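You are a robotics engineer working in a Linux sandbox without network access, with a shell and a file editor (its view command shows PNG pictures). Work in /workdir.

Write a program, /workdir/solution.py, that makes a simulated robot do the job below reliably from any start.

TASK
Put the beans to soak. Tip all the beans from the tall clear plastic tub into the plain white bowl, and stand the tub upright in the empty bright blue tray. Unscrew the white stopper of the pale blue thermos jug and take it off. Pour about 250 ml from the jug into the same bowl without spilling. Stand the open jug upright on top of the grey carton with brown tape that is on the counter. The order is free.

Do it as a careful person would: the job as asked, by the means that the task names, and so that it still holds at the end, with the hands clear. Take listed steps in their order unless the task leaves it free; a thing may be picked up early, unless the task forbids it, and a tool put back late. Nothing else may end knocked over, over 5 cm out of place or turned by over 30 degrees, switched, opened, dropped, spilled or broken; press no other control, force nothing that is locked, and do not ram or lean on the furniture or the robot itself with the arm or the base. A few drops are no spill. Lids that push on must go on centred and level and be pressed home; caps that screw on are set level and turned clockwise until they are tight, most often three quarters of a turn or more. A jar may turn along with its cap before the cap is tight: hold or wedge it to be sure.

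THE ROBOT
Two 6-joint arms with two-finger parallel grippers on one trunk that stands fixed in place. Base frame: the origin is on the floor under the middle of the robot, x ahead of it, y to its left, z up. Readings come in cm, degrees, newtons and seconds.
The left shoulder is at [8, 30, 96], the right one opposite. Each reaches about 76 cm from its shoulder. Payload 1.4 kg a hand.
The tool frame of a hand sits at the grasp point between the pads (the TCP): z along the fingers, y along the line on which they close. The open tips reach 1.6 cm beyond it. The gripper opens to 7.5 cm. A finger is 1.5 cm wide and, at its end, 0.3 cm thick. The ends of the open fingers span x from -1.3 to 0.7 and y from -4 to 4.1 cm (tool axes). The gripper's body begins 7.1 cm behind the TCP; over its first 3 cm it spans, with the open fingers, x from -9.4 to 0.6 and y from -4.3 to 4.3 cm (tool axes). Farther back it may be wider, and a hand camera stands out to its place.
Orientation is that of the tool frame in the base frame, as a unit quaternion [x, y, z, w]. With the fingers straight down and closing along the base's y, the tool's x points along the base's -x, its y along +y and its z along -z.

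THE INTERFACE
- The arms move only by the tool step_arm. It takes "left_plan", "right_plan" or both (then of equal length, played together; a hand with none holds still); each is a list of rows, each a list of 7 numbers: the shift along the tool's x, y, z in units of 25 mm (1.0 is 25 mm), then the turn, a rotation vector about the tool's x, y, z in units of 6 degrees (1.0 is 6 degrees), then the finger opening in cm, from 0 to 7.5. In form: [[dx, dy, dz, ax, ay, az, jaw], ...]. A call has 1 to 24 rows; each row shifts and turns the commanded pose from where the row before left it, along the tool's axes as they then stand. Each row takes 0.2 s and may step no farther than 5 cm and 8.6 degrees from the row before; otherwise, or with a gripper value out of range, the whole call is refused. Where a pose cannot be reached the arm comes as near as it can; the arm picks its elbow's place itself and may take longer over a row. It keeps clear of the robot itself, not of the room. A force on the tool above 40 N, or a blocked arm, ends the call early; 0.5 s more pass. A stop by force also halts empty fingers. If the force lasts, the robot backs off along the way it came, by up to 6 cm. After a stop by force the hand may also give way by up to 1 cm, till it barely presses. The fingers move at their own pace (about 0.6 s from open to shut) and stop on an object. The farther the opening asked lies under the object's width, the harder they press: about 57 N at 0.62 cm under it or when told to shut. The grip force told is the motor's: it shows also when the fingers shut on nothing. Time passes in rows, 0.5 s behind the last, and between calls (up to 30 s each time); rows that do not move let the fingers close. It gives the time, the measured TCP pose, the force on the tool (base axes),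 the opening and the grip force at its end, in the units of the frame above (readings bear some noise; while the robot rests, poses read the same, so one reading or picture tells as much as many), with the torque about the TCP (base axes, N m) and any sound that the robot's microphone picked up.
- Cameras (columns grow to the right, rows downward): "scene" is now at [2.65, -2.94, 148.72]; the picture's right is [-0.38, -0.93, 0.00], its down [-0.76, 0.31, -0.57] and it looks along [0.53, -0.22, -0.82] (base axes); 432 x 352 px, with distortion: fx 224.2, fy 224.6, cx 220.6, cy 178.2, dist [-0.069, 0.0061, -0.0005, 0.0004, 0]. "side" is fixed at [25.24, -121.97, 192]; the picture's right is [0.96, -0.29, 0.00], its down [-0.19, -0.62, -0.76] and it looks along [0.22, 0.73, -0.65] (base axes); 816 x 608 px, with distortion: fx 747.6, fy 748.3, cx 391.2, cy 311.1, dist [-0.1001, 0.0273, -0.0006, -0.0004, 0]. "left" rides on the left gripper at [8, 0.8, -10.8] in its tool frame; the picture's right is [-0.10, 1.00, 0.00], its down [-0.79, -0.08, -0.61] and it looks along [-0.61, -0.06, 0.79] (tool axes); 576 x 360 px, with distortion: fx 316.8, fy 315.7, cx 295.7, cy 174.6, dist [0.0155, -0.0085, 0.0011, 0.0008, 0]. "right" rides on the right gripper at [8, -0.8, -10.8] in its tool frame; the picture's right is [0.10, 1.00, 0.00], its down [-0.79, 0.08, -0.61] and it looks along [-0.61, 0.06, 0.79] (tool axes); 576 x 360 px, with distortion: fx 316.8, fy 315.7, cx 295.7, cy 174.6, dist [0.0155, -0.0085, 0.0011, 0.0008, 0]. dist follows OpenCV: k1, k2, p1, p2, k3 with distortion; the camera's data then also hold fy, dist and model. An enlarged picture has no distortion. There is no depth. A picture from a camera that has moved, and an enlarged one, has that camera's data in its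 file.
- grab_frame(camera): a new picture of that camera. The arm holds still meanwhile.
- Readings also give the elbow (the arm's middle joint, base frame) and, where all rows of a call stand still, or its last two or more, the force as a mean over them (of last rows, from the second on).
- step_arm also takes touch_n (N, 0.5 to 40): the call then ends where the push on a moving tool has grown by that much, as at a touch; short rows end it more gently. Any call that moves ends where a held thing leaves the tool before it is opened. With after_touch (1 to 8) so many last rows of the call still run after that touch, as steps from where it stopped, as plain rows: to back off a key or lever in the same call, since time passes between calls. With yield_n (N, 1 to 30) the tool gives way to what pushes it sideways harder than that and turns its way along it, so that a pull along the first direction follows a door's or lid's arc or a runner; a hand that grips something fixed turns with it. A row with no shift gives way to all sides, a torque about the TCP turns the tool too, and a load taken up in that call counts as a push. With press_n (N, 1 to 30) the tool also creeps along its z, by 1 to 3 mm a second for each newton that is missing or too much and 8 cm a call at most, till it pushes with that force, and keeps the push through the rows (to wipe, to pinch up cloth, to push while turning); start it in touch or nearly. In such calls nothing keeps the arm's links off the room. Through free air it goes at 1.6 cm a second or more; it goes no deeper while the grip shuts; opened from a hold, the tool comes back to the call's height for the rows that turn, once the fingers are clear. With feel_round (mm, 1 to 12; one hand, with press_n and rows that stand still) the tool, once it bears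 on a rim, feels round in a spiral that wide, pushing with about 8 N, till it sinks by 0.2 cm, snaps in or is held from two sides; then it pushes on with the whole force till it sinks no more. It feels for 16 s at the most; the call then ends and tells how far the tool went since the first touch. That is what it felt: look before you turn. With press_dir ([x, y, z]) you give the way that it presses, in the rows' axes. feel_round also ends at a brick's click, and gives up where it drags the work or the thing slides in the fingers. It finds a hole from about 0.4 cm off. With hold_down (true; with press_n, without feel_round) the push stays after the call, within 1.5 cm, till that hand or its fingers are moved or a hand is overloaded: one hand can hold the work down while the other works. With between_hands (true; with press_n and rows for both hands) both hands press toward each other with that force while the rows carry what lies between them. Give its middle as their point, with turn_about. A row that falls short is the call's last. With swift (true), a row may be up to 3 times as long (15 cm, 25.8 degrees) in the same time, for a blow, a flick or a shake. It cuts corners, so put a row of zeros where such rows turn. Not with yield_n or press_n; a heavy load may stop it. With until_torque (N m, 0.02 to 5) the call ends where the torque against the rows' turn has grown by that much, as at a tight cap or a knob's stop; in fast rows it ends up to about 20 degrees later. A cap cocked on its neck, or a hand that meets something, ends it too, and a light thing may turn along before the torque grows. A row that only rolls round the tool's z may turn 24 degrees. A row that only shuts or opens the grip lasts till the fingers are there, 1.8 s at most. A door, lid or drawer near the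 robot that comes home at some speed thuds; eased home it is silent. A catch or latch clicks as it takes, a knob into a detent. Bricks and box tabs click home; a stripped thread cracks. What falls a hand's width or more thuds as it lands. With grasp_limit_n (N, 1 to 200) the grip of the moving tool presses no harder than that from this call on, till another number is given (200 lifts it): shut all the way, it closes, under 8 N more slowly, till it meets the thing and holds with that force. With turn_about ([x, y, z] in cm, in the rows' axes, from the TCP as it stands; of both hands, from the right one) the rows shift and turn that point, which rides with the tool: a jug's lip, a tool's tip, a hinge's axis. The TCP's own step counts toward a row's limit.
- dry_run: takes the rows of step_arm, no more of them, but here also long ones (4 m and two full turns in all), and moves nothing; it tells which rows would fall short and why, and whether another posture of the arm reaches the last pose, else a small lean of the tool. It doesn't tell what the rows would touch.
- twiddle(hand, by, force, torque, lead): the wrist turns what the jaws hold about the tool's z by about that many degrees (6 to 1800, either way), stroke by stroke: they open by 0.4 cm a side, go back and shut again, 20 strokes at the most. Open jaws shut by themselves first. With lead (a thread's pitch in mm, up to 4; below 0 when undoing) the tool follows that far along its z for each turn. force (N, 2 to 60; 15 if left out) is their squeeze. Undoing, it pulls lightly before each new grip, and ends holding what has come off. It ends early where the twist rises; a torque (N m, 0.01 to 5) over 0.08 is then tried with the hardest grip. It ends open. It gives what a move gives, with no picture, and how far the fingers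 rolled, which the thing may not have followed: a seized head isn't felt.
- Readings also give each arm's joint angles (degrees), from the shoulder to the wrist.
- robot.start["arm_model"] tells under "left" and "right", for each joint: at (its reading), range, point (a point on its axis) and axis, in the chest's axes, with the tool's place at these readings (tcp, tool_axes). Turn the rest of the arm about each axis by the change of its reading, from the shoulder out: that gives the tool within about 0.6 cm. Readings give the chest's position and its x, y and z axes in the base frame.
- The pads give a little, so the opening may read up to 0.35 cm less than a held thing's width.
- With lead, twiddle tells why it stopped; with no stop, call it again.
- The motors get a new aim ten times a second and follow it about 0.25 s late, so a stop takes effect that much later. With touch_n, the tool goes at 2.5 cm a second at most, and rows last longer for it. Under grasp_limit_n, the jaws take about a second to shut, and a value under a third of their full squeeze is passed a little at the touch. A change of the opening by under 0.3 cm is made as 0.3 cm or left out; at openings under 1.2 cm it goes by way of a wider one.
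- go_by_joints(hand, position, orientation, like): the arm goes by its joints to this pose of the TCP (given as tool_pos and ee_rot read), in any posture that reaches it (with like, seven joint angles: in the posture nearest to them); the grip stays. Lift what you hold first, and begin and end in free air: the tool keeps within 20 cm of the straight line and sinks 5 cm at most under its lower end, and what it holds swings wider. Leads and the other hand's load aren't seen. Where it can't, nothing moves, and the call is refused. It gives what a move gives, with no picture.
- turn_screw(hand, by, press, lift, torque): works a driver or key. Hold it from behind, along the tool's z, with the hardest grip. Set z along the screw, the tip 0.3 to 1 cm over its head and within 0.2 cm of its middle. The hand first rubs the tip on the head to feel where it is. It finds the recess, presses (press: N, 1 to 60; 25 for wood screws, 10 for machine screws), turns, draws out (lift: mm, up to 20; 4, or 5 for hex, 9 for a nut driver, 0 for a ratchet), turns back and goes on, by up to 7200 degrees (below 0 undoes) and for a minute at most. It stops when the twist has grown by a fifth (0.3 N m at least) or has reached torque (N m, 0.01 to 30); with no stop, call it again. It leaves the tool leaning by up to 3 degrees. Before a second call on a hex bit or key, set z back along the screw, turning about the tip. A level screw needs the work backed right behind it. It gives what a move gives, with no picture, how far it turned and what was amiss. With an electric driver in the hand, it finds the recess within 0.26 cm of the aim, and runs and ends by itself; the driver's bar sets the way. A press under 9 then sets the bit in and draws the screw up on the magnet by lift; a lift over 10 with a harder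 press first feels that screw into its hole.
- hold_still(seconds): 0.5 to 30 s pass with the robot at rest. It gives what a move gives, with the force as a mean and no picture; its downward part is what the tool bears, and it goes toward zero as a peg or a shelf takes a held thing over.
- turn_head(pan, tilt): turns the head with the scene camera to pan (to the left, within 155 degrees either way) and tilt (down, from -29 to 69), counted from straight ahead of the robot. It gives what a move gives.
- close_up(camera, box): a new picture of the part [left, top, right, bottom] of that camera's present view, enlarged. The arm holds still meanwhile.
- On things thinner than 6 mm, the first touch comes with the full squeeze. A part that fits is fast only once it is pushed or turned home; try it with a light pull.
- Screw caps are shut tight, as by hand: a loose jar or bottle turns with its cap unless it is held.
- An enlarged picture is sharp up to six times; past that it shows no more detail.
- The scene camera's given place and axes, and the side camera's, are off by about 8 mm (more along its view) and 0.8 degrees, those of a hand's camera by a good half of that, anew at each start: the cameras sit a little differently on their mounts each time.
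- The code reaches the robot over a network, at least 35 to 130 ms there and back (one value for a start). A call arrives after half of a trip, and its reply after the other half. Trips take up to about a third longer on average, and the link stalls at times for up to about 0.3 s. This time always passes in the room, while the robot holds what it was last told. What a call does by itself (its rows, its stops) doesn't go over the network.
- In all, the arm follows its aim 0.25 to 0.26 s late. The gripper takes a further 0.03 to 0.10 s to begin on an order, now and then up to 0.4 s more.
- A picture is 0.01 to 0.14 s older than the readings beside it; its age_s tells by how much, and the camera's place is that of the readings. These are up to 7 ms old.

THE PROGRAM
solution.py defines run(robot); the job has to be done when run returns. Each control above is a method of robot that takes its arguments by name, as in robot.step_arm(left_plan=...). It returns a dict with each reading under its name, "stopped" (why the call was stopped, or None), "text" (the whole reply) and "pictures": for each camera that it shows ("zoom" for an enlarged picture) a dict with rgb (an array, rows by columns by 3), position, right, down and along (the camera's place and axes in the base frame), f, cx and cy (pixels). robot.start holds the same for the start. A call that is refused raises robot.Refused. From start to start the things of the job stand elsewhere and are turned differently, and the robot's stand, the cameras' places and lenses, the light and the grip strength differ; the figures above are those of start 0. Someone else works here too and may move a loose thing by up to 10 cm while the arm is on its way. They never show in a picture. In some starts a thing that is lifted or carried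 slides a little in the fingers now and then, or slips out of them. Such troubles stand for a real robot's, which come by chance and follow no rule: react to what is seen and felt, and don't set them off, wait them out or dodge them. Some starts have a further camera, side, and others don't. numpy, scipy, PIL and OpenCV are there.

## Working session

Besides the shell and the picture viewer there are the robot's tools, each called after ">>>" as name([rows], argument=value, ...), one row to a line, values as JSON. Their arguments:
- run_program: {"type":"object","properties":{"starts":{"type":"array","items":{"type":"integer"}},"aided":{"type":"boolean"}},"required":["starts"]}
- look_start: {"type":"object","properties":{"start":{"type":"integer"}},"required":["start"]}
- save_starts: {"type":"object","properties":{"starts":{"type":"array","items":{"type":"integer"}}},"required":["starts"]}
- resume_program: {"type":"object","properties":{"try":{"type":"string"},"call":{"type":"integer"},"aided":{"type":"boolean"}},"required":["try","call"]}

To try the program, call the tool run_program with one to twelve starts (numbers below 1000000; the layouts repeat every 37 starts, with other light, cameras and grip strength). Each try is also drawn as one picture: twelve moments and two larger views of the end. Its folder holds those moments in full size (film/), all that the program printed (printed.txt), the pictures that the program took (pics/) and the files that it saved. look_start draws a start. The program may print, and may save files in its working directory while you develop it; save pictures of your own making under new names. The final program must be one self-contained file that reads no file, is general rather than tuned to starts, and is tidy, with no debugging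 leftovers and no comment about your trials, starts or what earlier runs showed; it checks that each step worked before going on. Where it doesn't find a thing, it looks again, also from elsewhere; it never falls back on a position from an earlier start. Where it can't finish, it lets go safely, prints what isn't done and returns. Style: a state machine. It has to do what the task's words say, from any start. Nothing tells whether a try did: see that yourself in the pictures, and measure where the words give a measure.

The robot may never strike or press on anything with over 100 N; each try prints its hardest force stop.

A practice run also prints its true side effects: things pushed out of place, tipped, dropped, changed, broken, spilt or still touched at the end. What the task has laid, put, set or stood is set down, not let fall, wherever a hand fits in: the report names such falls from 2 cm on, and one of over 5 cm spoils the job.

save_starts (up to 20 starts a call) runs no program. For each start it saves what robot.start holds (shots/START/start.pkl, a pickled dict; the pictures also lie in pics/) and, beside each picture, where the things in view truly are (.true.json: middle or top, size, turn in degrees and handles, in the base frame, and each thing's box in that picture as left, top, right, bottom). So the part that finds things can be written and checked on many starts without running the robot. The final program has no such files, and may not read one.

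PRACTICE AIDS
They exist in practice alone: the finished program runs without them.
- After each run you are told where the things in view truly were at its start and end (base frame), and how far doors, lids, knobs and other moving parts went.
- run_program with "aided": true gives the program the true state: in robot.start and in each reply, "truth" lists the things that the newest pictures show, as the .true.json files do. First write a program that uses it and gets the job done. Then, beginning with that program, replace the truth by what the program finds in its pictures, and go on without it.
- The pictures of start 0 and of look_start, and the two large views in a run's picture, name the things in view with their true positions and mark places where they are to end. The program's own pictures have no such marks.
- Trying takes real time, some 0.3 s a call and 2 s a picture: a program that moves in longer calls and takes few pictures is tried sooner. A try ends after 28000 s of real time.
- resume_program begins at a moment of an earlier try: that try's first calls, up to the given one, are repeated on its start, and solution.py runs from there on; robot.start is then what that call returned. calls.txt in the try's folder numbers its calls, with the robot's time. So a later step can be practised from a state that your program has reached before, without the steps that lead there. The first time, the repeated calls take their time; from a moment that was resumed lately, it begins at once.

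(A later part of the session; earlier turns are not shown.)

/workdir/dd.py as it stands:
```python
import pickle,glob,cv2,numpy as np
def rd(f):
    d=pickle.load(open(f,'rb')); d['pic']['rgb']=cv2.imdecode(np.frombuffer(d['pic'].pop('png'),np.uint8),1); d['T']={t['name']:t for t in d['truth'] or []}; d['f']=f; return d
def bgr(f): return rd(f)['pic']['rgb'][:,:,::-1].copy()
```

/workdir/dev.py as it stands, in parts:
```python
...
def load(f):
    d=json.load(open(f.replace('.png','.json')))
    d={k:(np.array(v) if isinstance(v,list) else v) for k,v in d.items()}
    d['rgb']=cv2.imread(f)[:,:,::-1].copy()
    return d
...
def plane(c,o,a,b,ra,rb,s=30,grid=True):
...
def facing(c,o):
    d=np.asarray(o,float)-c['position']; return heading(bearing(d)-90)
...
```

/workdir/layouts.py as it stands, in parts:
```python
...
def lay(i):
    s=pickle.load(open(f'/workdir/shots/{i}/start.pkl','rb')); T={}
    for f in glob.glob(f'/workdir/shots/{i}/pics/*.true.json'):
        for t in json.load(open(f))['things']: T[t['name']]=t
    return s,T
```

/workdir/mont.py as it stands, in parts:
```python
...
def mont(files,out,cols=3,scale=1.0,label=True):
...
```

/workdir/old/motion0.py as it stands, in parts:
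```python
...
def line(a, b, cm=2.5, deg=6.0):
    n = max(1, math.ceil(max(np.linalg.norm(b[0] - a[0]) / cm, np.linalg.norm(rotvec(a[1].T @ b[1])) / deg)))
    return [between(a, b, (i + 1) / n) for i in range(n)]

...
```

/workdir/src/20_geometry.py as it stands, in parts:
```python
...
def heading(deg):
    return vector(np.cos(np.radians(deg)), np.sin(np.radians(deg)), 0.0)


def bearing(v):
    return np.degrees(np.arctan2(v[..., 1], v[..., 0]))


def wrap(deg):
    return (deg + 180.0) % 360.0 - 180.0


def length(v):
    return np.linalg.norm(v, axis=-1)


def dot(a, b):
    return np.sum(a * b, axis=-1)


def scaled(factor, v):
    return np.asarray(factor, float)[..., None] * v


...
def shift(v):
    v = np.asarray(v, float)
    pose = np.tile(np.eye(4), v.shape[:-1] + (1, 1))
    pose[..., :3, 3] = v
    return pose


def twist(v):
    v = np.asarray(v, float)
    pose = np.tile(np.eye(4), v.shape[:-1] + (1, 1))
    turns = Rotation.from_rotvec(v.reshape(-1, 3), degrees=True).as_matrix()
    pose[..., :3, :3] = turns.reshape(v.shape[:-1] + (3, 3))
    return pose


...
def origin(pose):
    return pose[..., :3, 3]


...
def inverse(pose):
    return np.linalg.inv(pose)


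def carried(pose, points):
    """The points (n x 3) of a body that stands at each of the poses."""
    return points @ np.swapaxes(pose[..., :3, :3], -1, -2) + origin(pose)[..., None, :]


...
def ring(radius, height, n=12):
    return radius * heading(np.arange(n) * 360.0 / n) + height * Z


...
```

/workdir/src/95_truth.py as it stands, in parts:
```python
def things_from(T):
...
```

```bash
cd /workdir && cat mont.py; ls runs/011_start0/data runs/011_start14/data | head -70; python - <<'EOF'
import glob,cv2,numpy as np
from dd import *
fs=[]
for r in ('011_start0','011_start14','011_start1'):
    k=sorted(glob.glob(f'runs/{r}/data/*knob.pkl'))[:3]; fs+=k
ims=[bgr(f) for f in fs]
cv2.imwrite('/tmp/m.png',np.vstack([np.hstack(ims[i:i+3]) for i in (0,3,6)]))
EOF
```

```text
import sys,cv2,numpy as np
def mont(files,out,cols=3,scale=1.0,label=True):
    ims=[]
    for f in files:
        im=cv2.imread(f) if isinstance(f,str) else f
        if scale!=1: im=cv2.resize(im,None,fx=scale,fy=scale,interpolation=cv2.INTER_CUBIC if scale>1 else cv2.INTER_AREA)
        if label and isinstance(f,str): cv2.putText(im,f[-28:],(3,12),0,0.4,(0,255,255),1)
        ims.append(im)
    h=max(i.shape[0] for i in ims); w=max(i.shape[1] for i in ims)
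    rows=(len(ims)+cols-1)//cols
    M=np.zeros((rows*h,cols*w,3),np.uint8)
    for k,i in enumerate(ims): M[k//cols*h:k//cols*h+i.shape[0],k%cols*w:k%cols*w+i.shape[1]]=i
    cv2.imwrite(out,M)
if __name__=='__main__':
    mont(sys.argv[4:],sys.argv[1],int(sys.argv[2]),float(sys.argv[3]))
runs/011_start0/data:
001_survey.pkl
002_survey.pkl
003_zoom_tub.pkl
004_zoom_bowl.pkl
005_zoom_carton.pkl
006_zoom_tray.pkl
007_zoom_jug.pkl
008_right_knob.pkl
009_right_knob.pkl
010_right_knob.pkl
011_survey.pkl
012_zoom_tub.pkl
013_zoom_bowl.pkl
014_zoom_carton.pkl
015_zoom_tray.pkl
016_zoom_jug.pkl
017_right_knob.pkl
018_right_knob.pkl
019_right_knob.pkl
020_survey.pkl
021_right_handle.pkl
022_right_handle.pkl
023_right_handle.pkl
024_left_knob.pkl
025_left_knob.pkl
026_left_knob.pkl
027_left_held.pkl
028_survey.pkl

runs/011_start14/data:
001_survey.pkl
002_survey.pkl
003_zoom_tub.pkl
004_zoom_bowl.pkl
005_zoom_carton.pkl
006_zoom_tray.pkl
007_zoom_jug.pkl
008_left_knob.pkl
009_left_knob.pkl
010_left_knob.pkl
011_survey.pkl
012_zoom_tub.pkl
013_zoom_bowl.pkl
014_zoom_carton.pkl
015_zoom_tray.pkl
016_zoom_jug.pkl
017_left_knob.pkl
018_left_knob.pkl
019_left_knob.pkl
020_survey.pkl
021_left_handle.pkl
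022_left_handle.pkl
023_left_handle.pkl
024_right_knob.pkl
025_right_knob.pkl
026_right_knob.pkl
```

View /tmp/m.png

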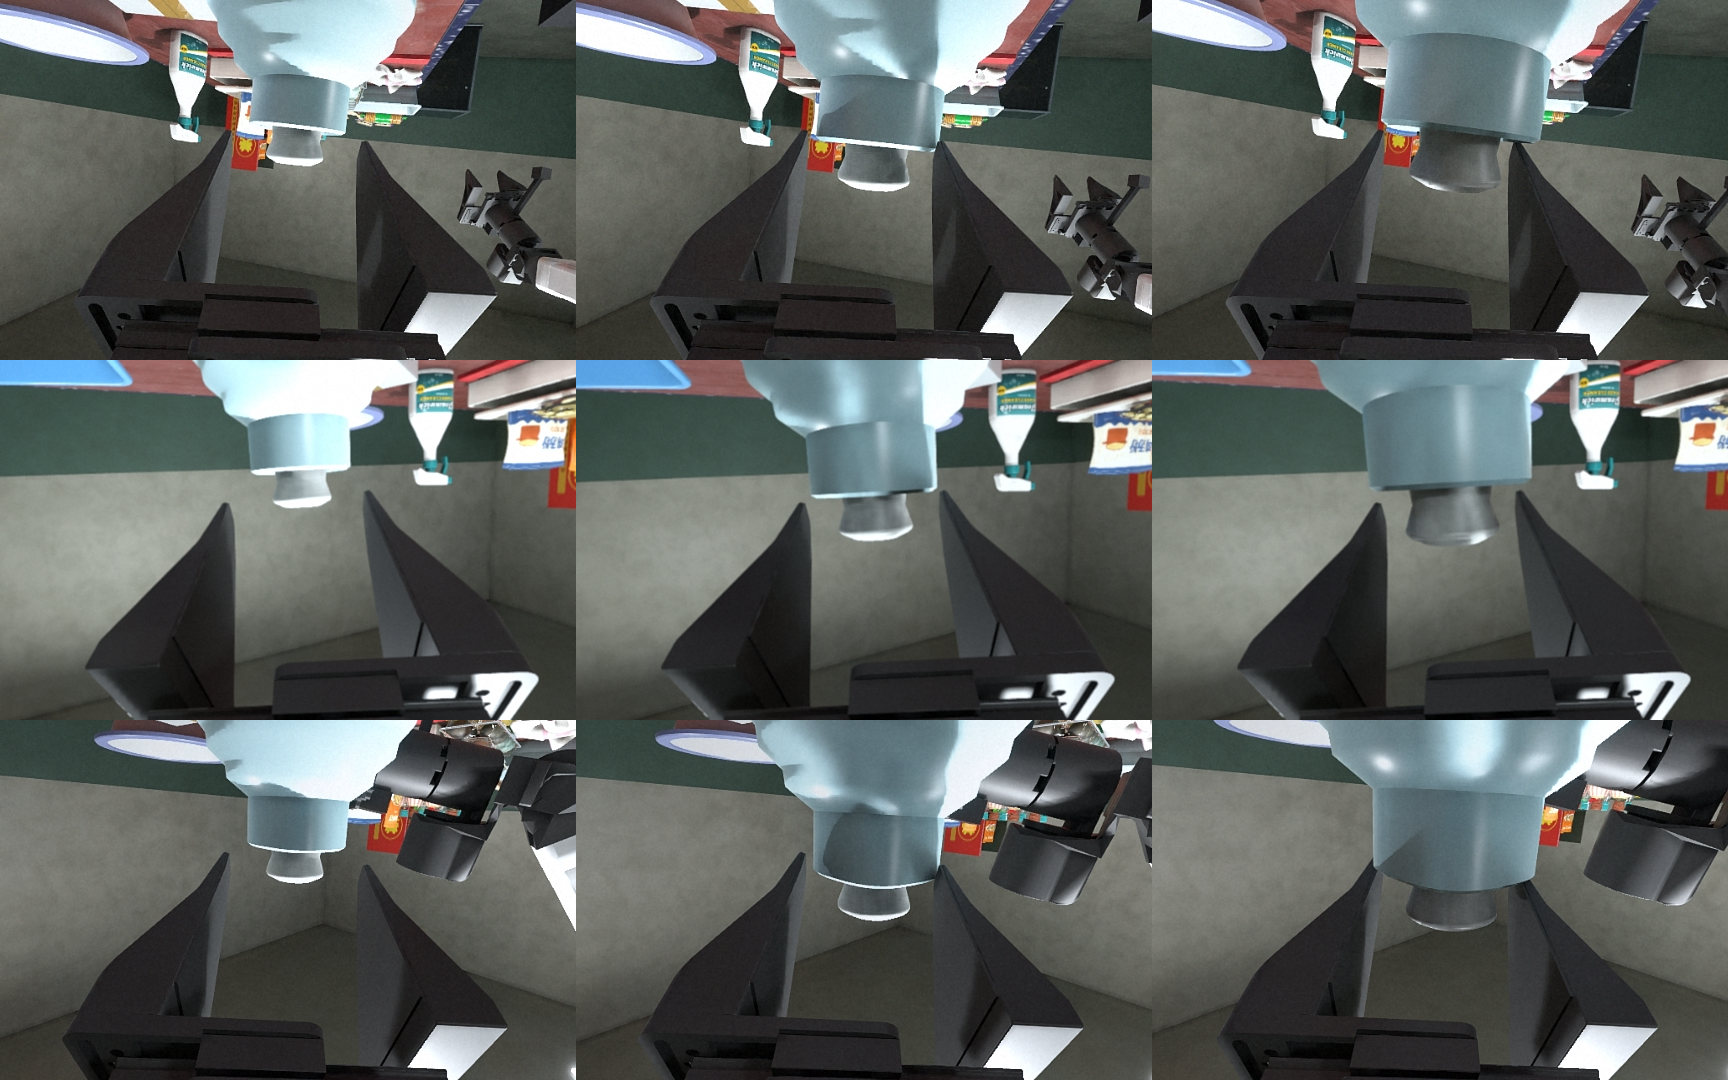

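```bash
cd /workdir && python - <<'EOF'
import glob,cv2,numpy as np
from dd import *
from mont import mont
fs=['runs/011_start0/data/007_zoom_jug.pkl','runs/011_start14/data/007_zoom_jug.pkl','runs/011_start1/data/007_zoom_jug.pkl']
a=[bgr(f) for f in fs]; print([i.shape for i in a])
a=[cv2.resize(i,(576,int(576*i.shape[0]/i.shape[1]))) for i in a]
fs=sorted(glob.glob('runs/011_start14/data/*handle.pkl'))+sorted(glob.glob('runs/011_start0/data/*handle.pkl'))
h=max(i.shape[0] for i in a)
a=[np.pad(i,((0,h-i.shape[0]),(0,0),(0,0))) for i in a]
b=[bgr(f) for f in fs]
cv2.imwrite('/tmp/m.png',np.vstack([np.hstack(a),np.hstack(b[:3]),np.hstack(b[3:])]))
EOF
```

```text
[(349, 432, 3), (349, 432, 3), (349, 432, 3)]
```

View /tmp/m.png

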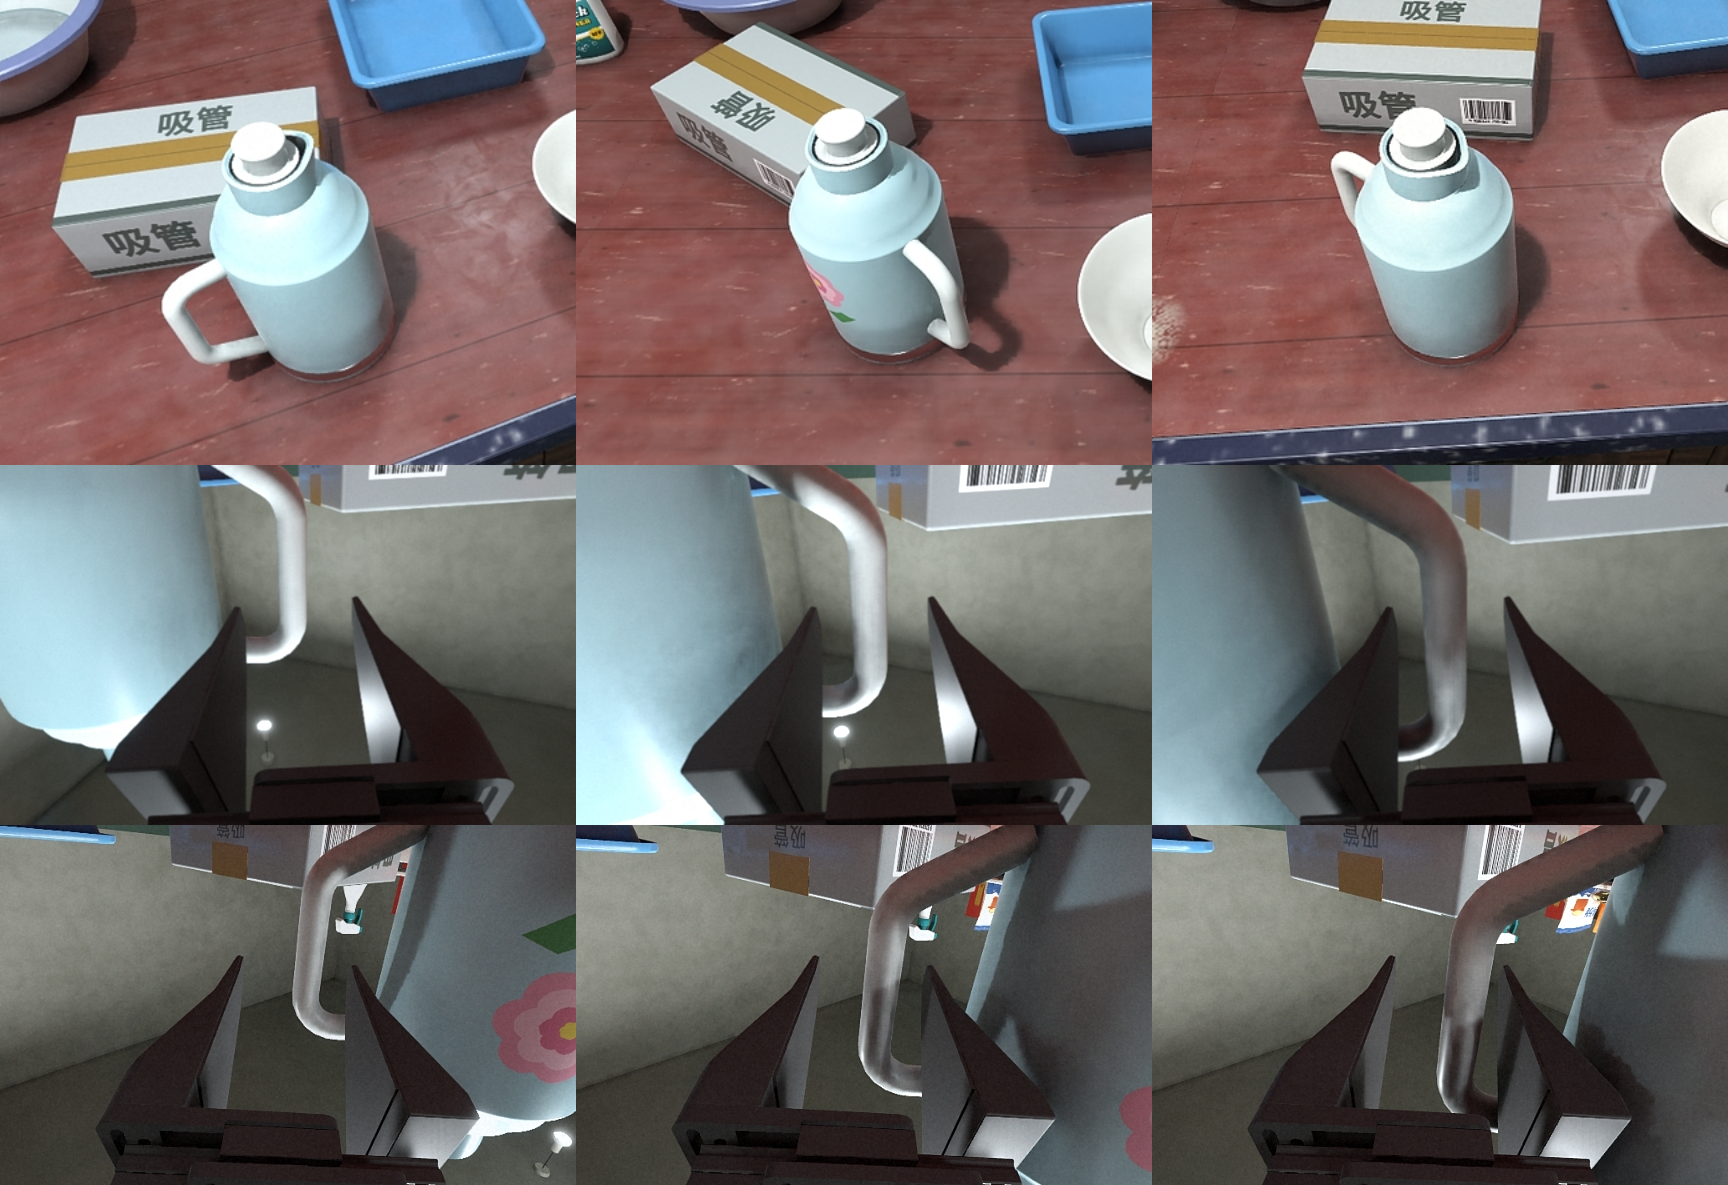

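```bash
cd /workdir && cat dev.py layouts.py | head -50; python - <<'EOF'
import pickle,cv2,numpy as np
from scipy.spatial.transform import Rotation as R
np.set_printoptions(precision=2,suppress=True,linewidth=200)
ims=[]
for i in range(12):
    s=pickle.load(open(f'shots/{i}/start.pkl','rb'))
    for h in ('left','right'):
        p=s['pictures'][h]; Rm=R.from_quat(s[h+'_ee_rot']).as_matrix()
        if i<5: print(i,h,Rm.T@(np.array(p['position'])-s[h+'_tool_pos']),Rm.T@p['along'],p['f'],p['cx'],p['cy'],p['rgb'].shape,s[h+'_opening'])
    ims.append(s['pictures']['right']['rgb'][90:300,100:500,::-1])
print(p.keys())
cv2.imwrite('/tmp/m.png',np.vstack([np.hstack(ims[i:i+4]) for i in (0,4,8)]))
EOF
```

```text
import sys,json,cv2,numpy as np,glob,pickle
sys.path.insert(0,'/workdir/src')
from kin import *
def load(f):
    d=json.load(open(f.replace('.png','.json')))
    d={k:(np.array(v) if isinstance(v,list) else v) for k,v in d.items()}
    d['rgb']=cv2.imread(f)[:,:,::-1].copy()
    return d
def proj(c,P):
    d=np.asarray(P,float)-c['position']
    z=d@c['along']; x=d@c['right']/z; y=d@c['down']/z
    if 'dist' in c:
        k1,k2,p1,p2,k3=c['dist']; r2=x*x+y*y; k=1+k1*r2+k2*r2*r2+k3*r2**3
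        x,y=x*k+2*p1*x*y+p2*(r2+2*x*x),y*k+p1*(r2+2*y*y)+2*p2*x*y
    return np.stack([c['cx']+c['f']*x,c['cy']+c.get('fy',c['f'])*y],-1)
def plane(c,o,a,b,ra,rb,s=30,grid=True):
    A,B=np.meshgrid(np.arange(ra[0],ra[1],1/s),np.arange(rb[1],rb[0],-1/s))
    uv=proj(c,np.asarray(o,float)+A[...,None]*a+B[...,None]*b).astype(np.float32)
    im=cv2.remap(c['rgb'][:,:,::-1],uv[...,0],uv[...,1],cv2.INTER_CUBIC).copy()
    if grid:
        g=im.copy()
        for x in range(int(ra[0]),int(ra[1])+1):
            cv2.line(g,(int((x-ra[0])*s),0),(int((x-ra[0])*s),im.shape[0]),(0,255,0) if x%5==0 else (0,120,0),1)
            if x%2==0: cv2.putText(im,str(x),(int((x-ra[0])*s),12),0,.4,(0,255,255),1); cv2.putText(g,str(x),(int((x-ra[0])*s),12),0,.4,(0,255,255),1)
        for y in range(int(rb[0]),int(rb[1])+1):
            cv2.line(g,(0,int((rb[1]-y)*s)),(im.shape[1],int((rb[1]-y)*s)),(0,255,0) if y%5==0 else (0,120,0),1)
            if y%2==0: cv2.putText(im,str(y),(0,int((rb[1]-y)*s)),0,.4,(0,255,255),1); cv2.putText(g,str(y),(0,int((rb[1]-y)*s)),0,.4,(0,255,255),1)
        im=cv2.addWeighted(im,.6,g,.4,0)
    return im
def facing(c,o):
    d=np.asarray(o,float)-c['position']; return heading(bearing(d)-90)
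from mont import mont
import pickle,json,glob,numpy as np
def lay(i):
    s=pickle.load(open(f'/workdir/shots/{i}/start.pkl','rb')); T={}
    for f in glob.glob(f'/workdir/shots/{i}/pics/*.true.json'):
        for t in json.load(open(f))['things']: T[t['name']]=t
    return s,T
0 left [  7.89   0.75 -10.73] [-0.61 -0.06  0.79] 316.8 295.7 174.6 (360, 576, 3) 7.5
0 right [  8.02  -0.84 -10.78] [-0.61  0.06  0.79] 316.8 295.7 174.6 (360, 576, 3) 7.5
1 left [  7.88   0.75 -10.76] [-0.61 -0.06  0.79] 316.8 295.7 174.6 (360, 576, 3) 7.49
1 right [  8.02  -0.83 -10.75] [-0.61  0.06  0.79] 316.8 295.7 174.6 (360, 576, 3) 7.49
2 left [  8.08   0.83 -10.73] [-0.61 -0.06  0.79] 316.8 295.7 174.6 (360, 576, 3) 7.5
2 right [  7.95  -0.78 -10.77] [-0.61  0.06  0.79] 316.8 295.7 174.6 (360, 576, 3) 7.5
3 left [  7.9    0.91 -10.77] [-0.61 -0.06  0.79] 316.8 295.7 174.6 (360, 576, 3) 7.5
3 right [  7.97  -0.82 -10.77] [-0.61  0.06  0.79] 316.8 295.7 174.6 (360, 576, 3) 7.5
4 left [  8.12   0.78 -10.72] [-0.61 -0.06  0.79] 316.8 295.7 174.6 (360, 576, 3) 7.51
4 right [  7.96  -0.79 -10.77] [-0.61  0.06  0.79] 316.8 295.7 174.6 (360, 576, 3) 7.51
dict_keys(['position', 'right', 'down', 'along', 'f', 'cx', 'cy', 'fy', 'dist', 'model', 'age_s', 'rgb'])
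```

View /tmp/m.png

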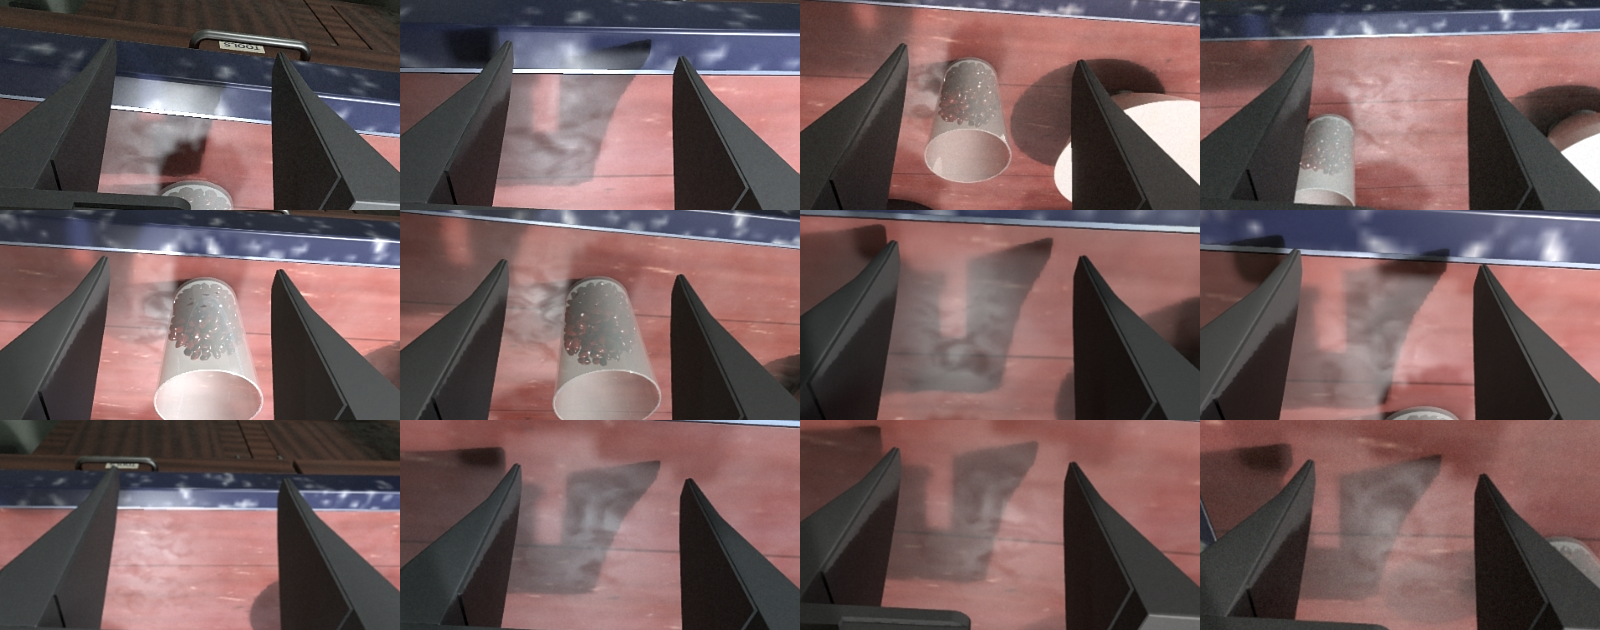

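```bash
cd /workdir && cat > src/70_view.py <<'EOF'
# ---------------------------------------------------------------- pictures, and fitting outlines to them

class View:
    """A picture with its camera."""

    def __init__(self, picture):
        self.rgb = np.asarray(picture["rgb"], np.float32)
        self.eye = np.array(picture["position"], float)
        self.axes = np.array([picture[name] for name in ("right", "down", "along")], float)
        self.focal = np.array([picture["f"], picture.get("fy", picture["f"])])
        self.centre = np.array([picture["cx"], picture["cy"]])
        self.bend = picture.get("dist", (0.0, 0.0))[:2]
        self.size = np.array(self.rgb.shape[1::-1])
        self.fields = {}

    def pixels(self, points):
        local = (points - self.eye) @ self.axes.T
        flat = local[..., :2] / np.maximum(local[..., 2:], 0.1)
        square = np.minimum(dot(flat, flat), 3.0)
        return self.centre + self.focal * scaled(1.0 + square * (self.bend[0] + square * self.bend[1]), flat)

    def shows(self, points, margin=0.0):
        pixels = self.pixels(points)
        return ((pixels >= margin) & (pixels <= self.size - 1 - margin)).all(-1)

    def read(self, image, pixels):
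        """The image's values at the pixels; zero outside it."""
        rows = pixels.reshape(-1, pixels.shape[-2], 2).astype(np.float32)
        values = [cv2.remap(image, rows[k:k + 30000], None, cv2.INTER_LINEAR) for k in range(0, len(rows), 30000)]
        return np.concatenate(values).reshape(pixels.shape[:-1] + image.shape[2:])

    def edges(self, blur):
        """Thin edges as vectors at twice the angle of their normals, blurred; about 1 long on a clear edge."""
        if not self.fields:
            tone = cv2.GaussianBlur(np.log(self.rgb + 25.0), (0, 0), 1.0)
            down, right = np.gradient(tone, axis=(0, 1))
            field = ((right + 1j * down) ** 2).sum(-1)
            power, normal = abs(field).astype(np.float32), np.exp(0.5j * np.angle(field))
            here = np.dstack(np.meshgrid(*map(np.arange, self.size)))
            step = np.dstack([normal.real, normal.imag])
            crest = power >= np.maximum(self.read(power, here + step), self.read(power, here - step))
            field *= crest / (power + 0.02 ** 2)
            self.fields[0.0] = np.dstack([field.real, field.imag]).astype(np.float32)
        if blur not in self.fields:
            self.fields[blur] = cv2.GaussianBlur(self.fields[0.0], (0, 0), blur) * 2.5 * blur
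        return self.fields[blur]

    def match(self, poses, outline, blur):
        """For each pose, the share of the outline that lies on edges of the picture."""
        starts, ends = (self.pixels(carried(poses, outline[:, k])) for k in (0, 1))
        right, down = np.moveaxis(ends - starts, -1, 0)
        field = self.read(self.edges(blur), (starts + ends) / 2)
        agreement = (field[..., 0] * (down ** 2 - right ** 2) - 2.0 * field[..., 1] * right * down)
        return np.clip(agreement / (right ** 2 + down ** 2 + 1e-9), -0.2, 1.0).mean(-1)

    def fit(self, model, pose, spread, pivot=(0.0, 0.0, 0.0)):
        """The pose near the given one at which the model's outline matches best, and that match.

        The spread says how far to search: three shifts, then three turns about the pivot, in the model's axes.
        """
        def posed(steps):
            return pose @ shift(pivot + steps[..., :3]) @ twist(steps[..., 3:]) @ shift(np.negative(pivot))

        spread, dice = np.asarray(spread, float), np.random.default_rng(0)
        reach = self.focal[0] * spread[:3].max() / length(carried(pose, np.array([pivot]))[0] - self.eye)
        trials = dice.uniform(-1.0, 1.0, (4000, 6)) * [1.0, 1.0, 1.0, 0.5, 0.5, 0.5]
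        best = np.zeros((1, 6))
        for blur in np.geomspace(max(reach / 9.0, 1.5), 1.2, 6).round(1).repeat(2):
            outline = model(carried(inverse(posed(best[0] * spread)), self.eye[None])[0])
            scores = self.match(posed(trials * spread), outline, blur) - 0.01 * dot(trials, trials)
            best = trials[np.argsort(-scores)[:40]]
            parents = best[dice.integers(40, size=(3, 600))]
            trials = parents[0] + 0.6 * (parents[1] - parents[2]) + dice.normal(size=(600, 6)) * blur / reach / 2.0
            trials = np.vstack([best, np.clip(trials, -1.2, 1.2)])
        pose = posed(best[0] * spread)
        return pose, float(self.match(pose[None], outline, 1.5)[0])


# Outlines are short strokes (n x 2 ends x 3) in a thing's own frame, as seen from an eye in that frame.

def strokes(corners, spacing):
    """Strokes of about that length along a line through the corners."""
    corners = np.asarray(corners, float)
    way = np.append(0.0, np.cumsum(length(np.diff(corners, axis=0))))
    marks = np.linspace(0.0, way[-1], max(round(way[-1] / spacing), 1) + 1)
    points = np.transpose([np.interp(marks, way, axis) for axis in corners.T])
    return np.stack([points[:-1], points[1:]], 1)


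def hoop(radius, height, spacing):
    return strokes(ring(radius, height, 48)[np.arange(-1, 48)], spacing)


def flanks(profile, eye, spacing):
    """Where the sight lines graze a round thing."""
    found = [np.zeros((0, 2, 3))]
    for (r0, h0), (r1, h1) in zip(profile, profile[1:]):
        cosine = (r0 + (r1 - r0) / (h1 - h0) * (eye[2] - h0)) / length(eye[:2])
        for side in (-1.0, 1.0) if abs(cosine) < 1.0 else ():
            out = heading(bearing(eye) + side * math.degrees(math.acos(cosine)))
            found.append(strokes([r0 * out + h0 * Z, r1 * out + h1 * Z], spacing))
    return np.concatenate(found)


def tube(corners, radius, eye, spacing):
    core = strokes(corners, spacing)
    across = np.cross(core[:, 1] - core[:, 0], core[:, 0] - eye)
    across = scaled(radius / length(across), across)[:, None]
    return np.concatenate([core + across, core - across])


def unhidden(outline, profile, eye):
    """The strokes that the round thing with this profile does not hide."""
    middles = outline.mean(1)
    rays = scaled(1.0 / length(eye - middles), eye - middles)
    probes = middles[:, None] + scaled(np.geomspace(0.5, 22.0, 24), rays[:, None])
    radii, heights = np.transpose(profile)
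    return outline[(length(probes[..., :2]) > np.interp(probes[..., 2], heights, radii, 0.0, 0.0) - 0.12).all(-1)]


EOF
cat > vis.py <<'EOF'
import glob,pickle,cv2,numpy as np,time
np.set_printoptions(precision=2,suppress=True,linewidth=200)
src=''.join(open(f).read() for n in (10,20,30,40,50,70,72,74,95) for f in glob.glob(f'/workdir/src/{n}_*.py'))
exec(compile(src,'all','exec'))
from dd import rd
from mont import mont
from layouts import lay
def draw(view,items,s=1,dots=False):
    im=cv2.resize(np.clip(view.rgb,0,255).astype(np.uint8)[:,:,::-1],None,fx=s,fy=s,interpolation=cv2.INTER_CUBIC).copy()
    for pose,model,col in items:
        o=model(carried(inverse(pose),view.eye[None])[0]) if callable(model) else model
        a,b=[(view.pixels(carried(pose,o[:,k]))+.5)*s-.5 for k in (0,1)]
        for p,q in zip(a,b):
            p,q=p+(q-p)*.25,p+(q-p)*.75
            if abs(p).max()<5000: cv2.line(im,tuple(np.round(p*16).astype(int)),tuple(np.round(q*16).astype(int)),col,1,cv2.LINE_AA,4)
    return im
def label(im,t):
    cv2.putText(im,t,(3,14),0,.45,(0,0,0),3); cv2.putText(im,t,(3,14),0,.45,(0,255,255),1); return im
EOF
python - <<'EOF'
from vis import *
# mean finger outline
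import scipy.ndimage as ni
s,T=lay(9); v=View(s['pictures']['right']); s2,_=lay(10); v2=View(s2['pictures']['left'])
out=[]
for vv in (v,v2):
    im=cv2.resize(vv.rgb[110:330,60:520,::-1].astype(np.uint8),None,fx=2,fy=2,interpolation=cv2.INTER_CUBIC)
    for x in range(60,520,20): cv2.putText(im,str(x),((x-60)*2,10),0,.3,(0,255,255),1); cv2.line(im,((x-60)*2,12),((x-60)*2,440),(0,255,0),1) if x%40==0 else None
    for y in range(120,330,20): cv2.putText(im,str(y),(0,(y-110)*2),0,.3,(0,255,255),1); cv2.line(im,(20,(y-110)*2),(920,(y-110)*2),(0,255,0),1) if y%40==0 else None
    out.append(im)
cv2.imwrite('/tmp/m.png',np.vstack(out))
EOF
```

```text
(no output)
```

View /tmp/m.png

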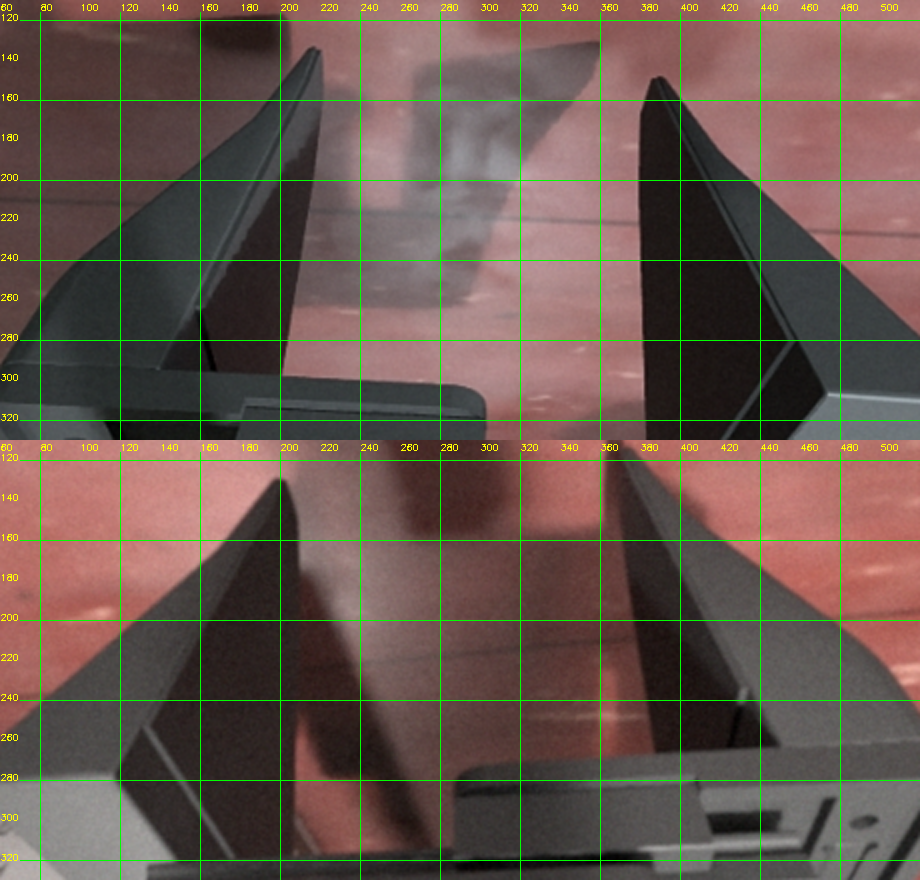

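```bash
cd /workdir && python - <<'EOF'
from vis import *
s,T=lay(9); v=View(s['pictures']['right'])
def tool(s,h):
    P=shift(s[h+'_tool_pos']); P[:3,:3]=Rotation.from_quat(s[h+'_ee_rot']).as_matrix(); return P
def back(v,P,px,axis,val):
    d=np.append((np.array(px)-v.centre)/v.focal,1)@v.axes; e=carried(inverse(P),v.eye[None])[0]; d=P[:3,:3].T@d
    return e+d*(val-e[axis])/d[axis]
P=tool(s,'right')
for px in [(218,134),(221,150),(218,190),(201,297),(160,263)]: print('L in',back(v,P,px,1,-3.75))
for px in [(388,149),(380,168),(379,200),(382,300),(456,279)]: print('R in',back(v,P,px,1,3.75))
for px in [(215,134),(188,170),(140,206),(98,240)]: print('L out',back(v,P,px,0,0.55))
for px in [(392,149),(420,186),(480,240)]: print('R out',back(v,P,px,0,0.55))
EOF
```

```text
L in [-0.04 -3.75  2.41]
L in [-1.26 -3.75  2.86]
L in [-2.9  -3.75  1.61]
L in [-5.3  -3.75 -2.94]
L in [ 0.55 -3.75 -5.46]
R in [1.12 3.75 0.41]
R in [-0.02  3.75  0.61]
R in [-1.03  3.75 -0.41]
R in [-3.33  3.75 -3.82]
R in [ 1.63  3.75 -6.19]
L out [ 0.55 -3.66  1.41]
L out [ 0.55 -4.11 -1.3 ]
L out [ 0.55 -5.08 -3.35]
L out [ 0.55 -5.68 -4.81]
R out [0.55 4.32 1.37]
R out [ 0.55  4.81 -1.21]
R out [ 0.55  5.98 -3.85]
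```

```bash
cd /workdir && cat > t_fing.py <<'EOF'
from vis import *
from multiprocessing import Pool
def tool(s,h):
    P=shift(s[h+'_tool_pos']); P[:3,:3]=Rotation.from_quat(s[h+'_ee_rot']).as_matrix(); return P
C=np.array([(-4.3,3.75,-3.4),(-1.9,3.75,0.6),(-0.65,3.75,1.6),(0.55,3.75,1.6),(0.55,4.0,1.6),(0.55,4.46,-1.25),(0.55,5.53,-3.6)])
def model(C): 
    o=np.concatenate([strokes(C[k:k+2],0.3 if k>0 else .5) for k in range(len(C)-1)]); return np.concatenate([o,o*(1,-1,1)])
D=[(View(s['pictures'][h]),tool(s,h)) for s,_ in map(lay,range(0,40)) for h in ('left','right')]
def one(a):
    k,C=a; v,P=D[k]; o=model(C); F,sc=v.fit(lambda e:o,P,(1.2,1.2,.5,0,0,0)); return origin(inverse(P)@F),sc
for it in range(3):
    t=time.time()
    with Pool(4) as p: R=p.map(one,[(k,C) for k in range(len(D))])
    off=np.array([r[0] for r in R]); sc=np.array([r[1] for r in R])
    print('mean',off.mean(0),'std',off.std(0),'max',abs(off).max(0),'score',sc.mean(),np.sort(sc)[:5],time.time()-t)
    def tot(C): 
        o=model(C); return np.mean([v.match((P@shift(f))[None],o,1.5)[0] for (v,P),f in zip(D[:24],off)])
    best=tot(C)
    for st in (.15,.07,.04):
        for k,ax in ((0,0),(1,0),(1,2),(2,0),(2,2),(3,2),(4,1),(4,2),(5,1),(5,2),(6,1)):
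            for sg in (1,-1):
                C2=C.copy(); C2[k,ax]+=sg*st; t2=tot(C2)
                if t2>best: best,C=t2,C2
    print(best,C.tolist())
print(off[:12])
mont([draw(D[k][0],[(D[k][1]@shift(off[k]),model(C),(0,255,0))])[90:300,100:500] for k in list(np.argsort(sc)[:4])+[0,1,2,3]],'/tmp/m.png',4)
EOF
nproc; python t_fing.py
```

```text
2
mean [ 0.16 -0.   -0.21] std [0.35 0.28 0.35] max [0.93 0.71 0.6 ] score 0.7846023220920431 [0.48 0.5  0.51 0.54 0.58] 8.669540882110596
0.8192279075228592 [[-4.26, 3.75, -3.4], [-1.68, 3.75, 0.6], [-0.61, 3.75, 1.75], [0.55, 3.75, 1.56], [0.55, 4.0, 1.34], [0.55, 4.46, -1.18], [0.55, 5.49, -3.6]]
mean [ 0.17 -0.02 -0.17] std [0.35 0.28 0.36] max [0.94 0.7  0.6 ] score 0.8219735632413367 [0.48 0.5  0.52 0.54 0.56] 8.0857994556427
0.8333260721467637 [[-4.2299999999999995, 3.75, -3.4], [-1.6099999999999999, 3.75, 0.6299999999999999], [-0.45999999999999996, 3.75, 1.71], [0.55, 3.75, 1.52], [0.55, 4.0, 1.3800000000000001], [0.55, 4.46, -1.18], [0.55, 5.49, -3.6]]
mean [ 0.16 -0.02 -0.14] std [0.36 0.28 0.37] max [0.95 0.7  0.6 ] score 0.8297642606362011 [0.48 0.52 0.54 0.57 0.59] 7.758649587631226
0.8425806963347241 [[-4.1899999999999995, 3.75, -3.4], [-1.6099999999999999, 3.75, 0.5599999999999998], [-0.45999999999999996, 3.75, 1.67], [0.55, 3.75, 1.52], [0.55, 4.0, 1.4200000000000002], [0.55, 4.46, -1.18], [0.55, 5.49, -3.6]]
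[[ 0.13  0.29 -0.6 ]
 [ 0.11 -0.    0.21]
 [-0.14 -0.33  0.34]
 [ 0.19 -0.1  -0.19]
 [-0.04 -0.07  0.56]
 [ 0.18 -0.18 -0.57]
 [ 0.59  0.32 -0.25]
 [-0.27 -0.13  0.12]
 [ 0.32 -0.45 -0.08]
 [ 0.04 -0.08 -0.42]
 [ 0.56 -0.2  -0.28]
 [-0.02 -0.13 -0.6 ]]
```

```bash
cd /workdir && python - <<'EOF'
from vis import *
import dev
out=[]
for f in ['runs/011_start0/data/007_zoom_jug.pkl','runs/011_start14/data/016_zoom_jug.pkl','runs/011_start21/data/007_zoom_jug.pkl']:
    d=rd(f); j=things_from(d['T'])['jug']; c={k:(np.array(v) if isinstance(v,list) else v) for k,v in d['pic'].items()}
    out.append(dev.plane(c,j.at+24.2*Z,heading(j.yaw),heading(j.yaw+90),(-6,6),(-6,6),s=40))
o2=[]
for f in ['runs/011_start0/data/008_right_knob.pkl','runs/011_start14/data/008_left_knob.pkl','runs/011_start14/data/024_right_knob.pkl']:
    d=rd(f); j=things_from(d['T'])['jug']; c={k:(np.array(v) if isinstance(v,list) else v) for k,v in d['pic'].items()}
    o2.append(dev.plane(c,j.at,dev.facing(c,j.at),Z,(-8,8),(14,30),s=30)); print(wrap(j.yaw-bearing(j.at-c['position'])))
cv2.imwrite('/tmp/m.png',np.vstack([np.hstack(out),np.hstack(o2)]))
EOF
```

```text
-148.31874421272406
22.774090101491765
-169.1460988560346
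```

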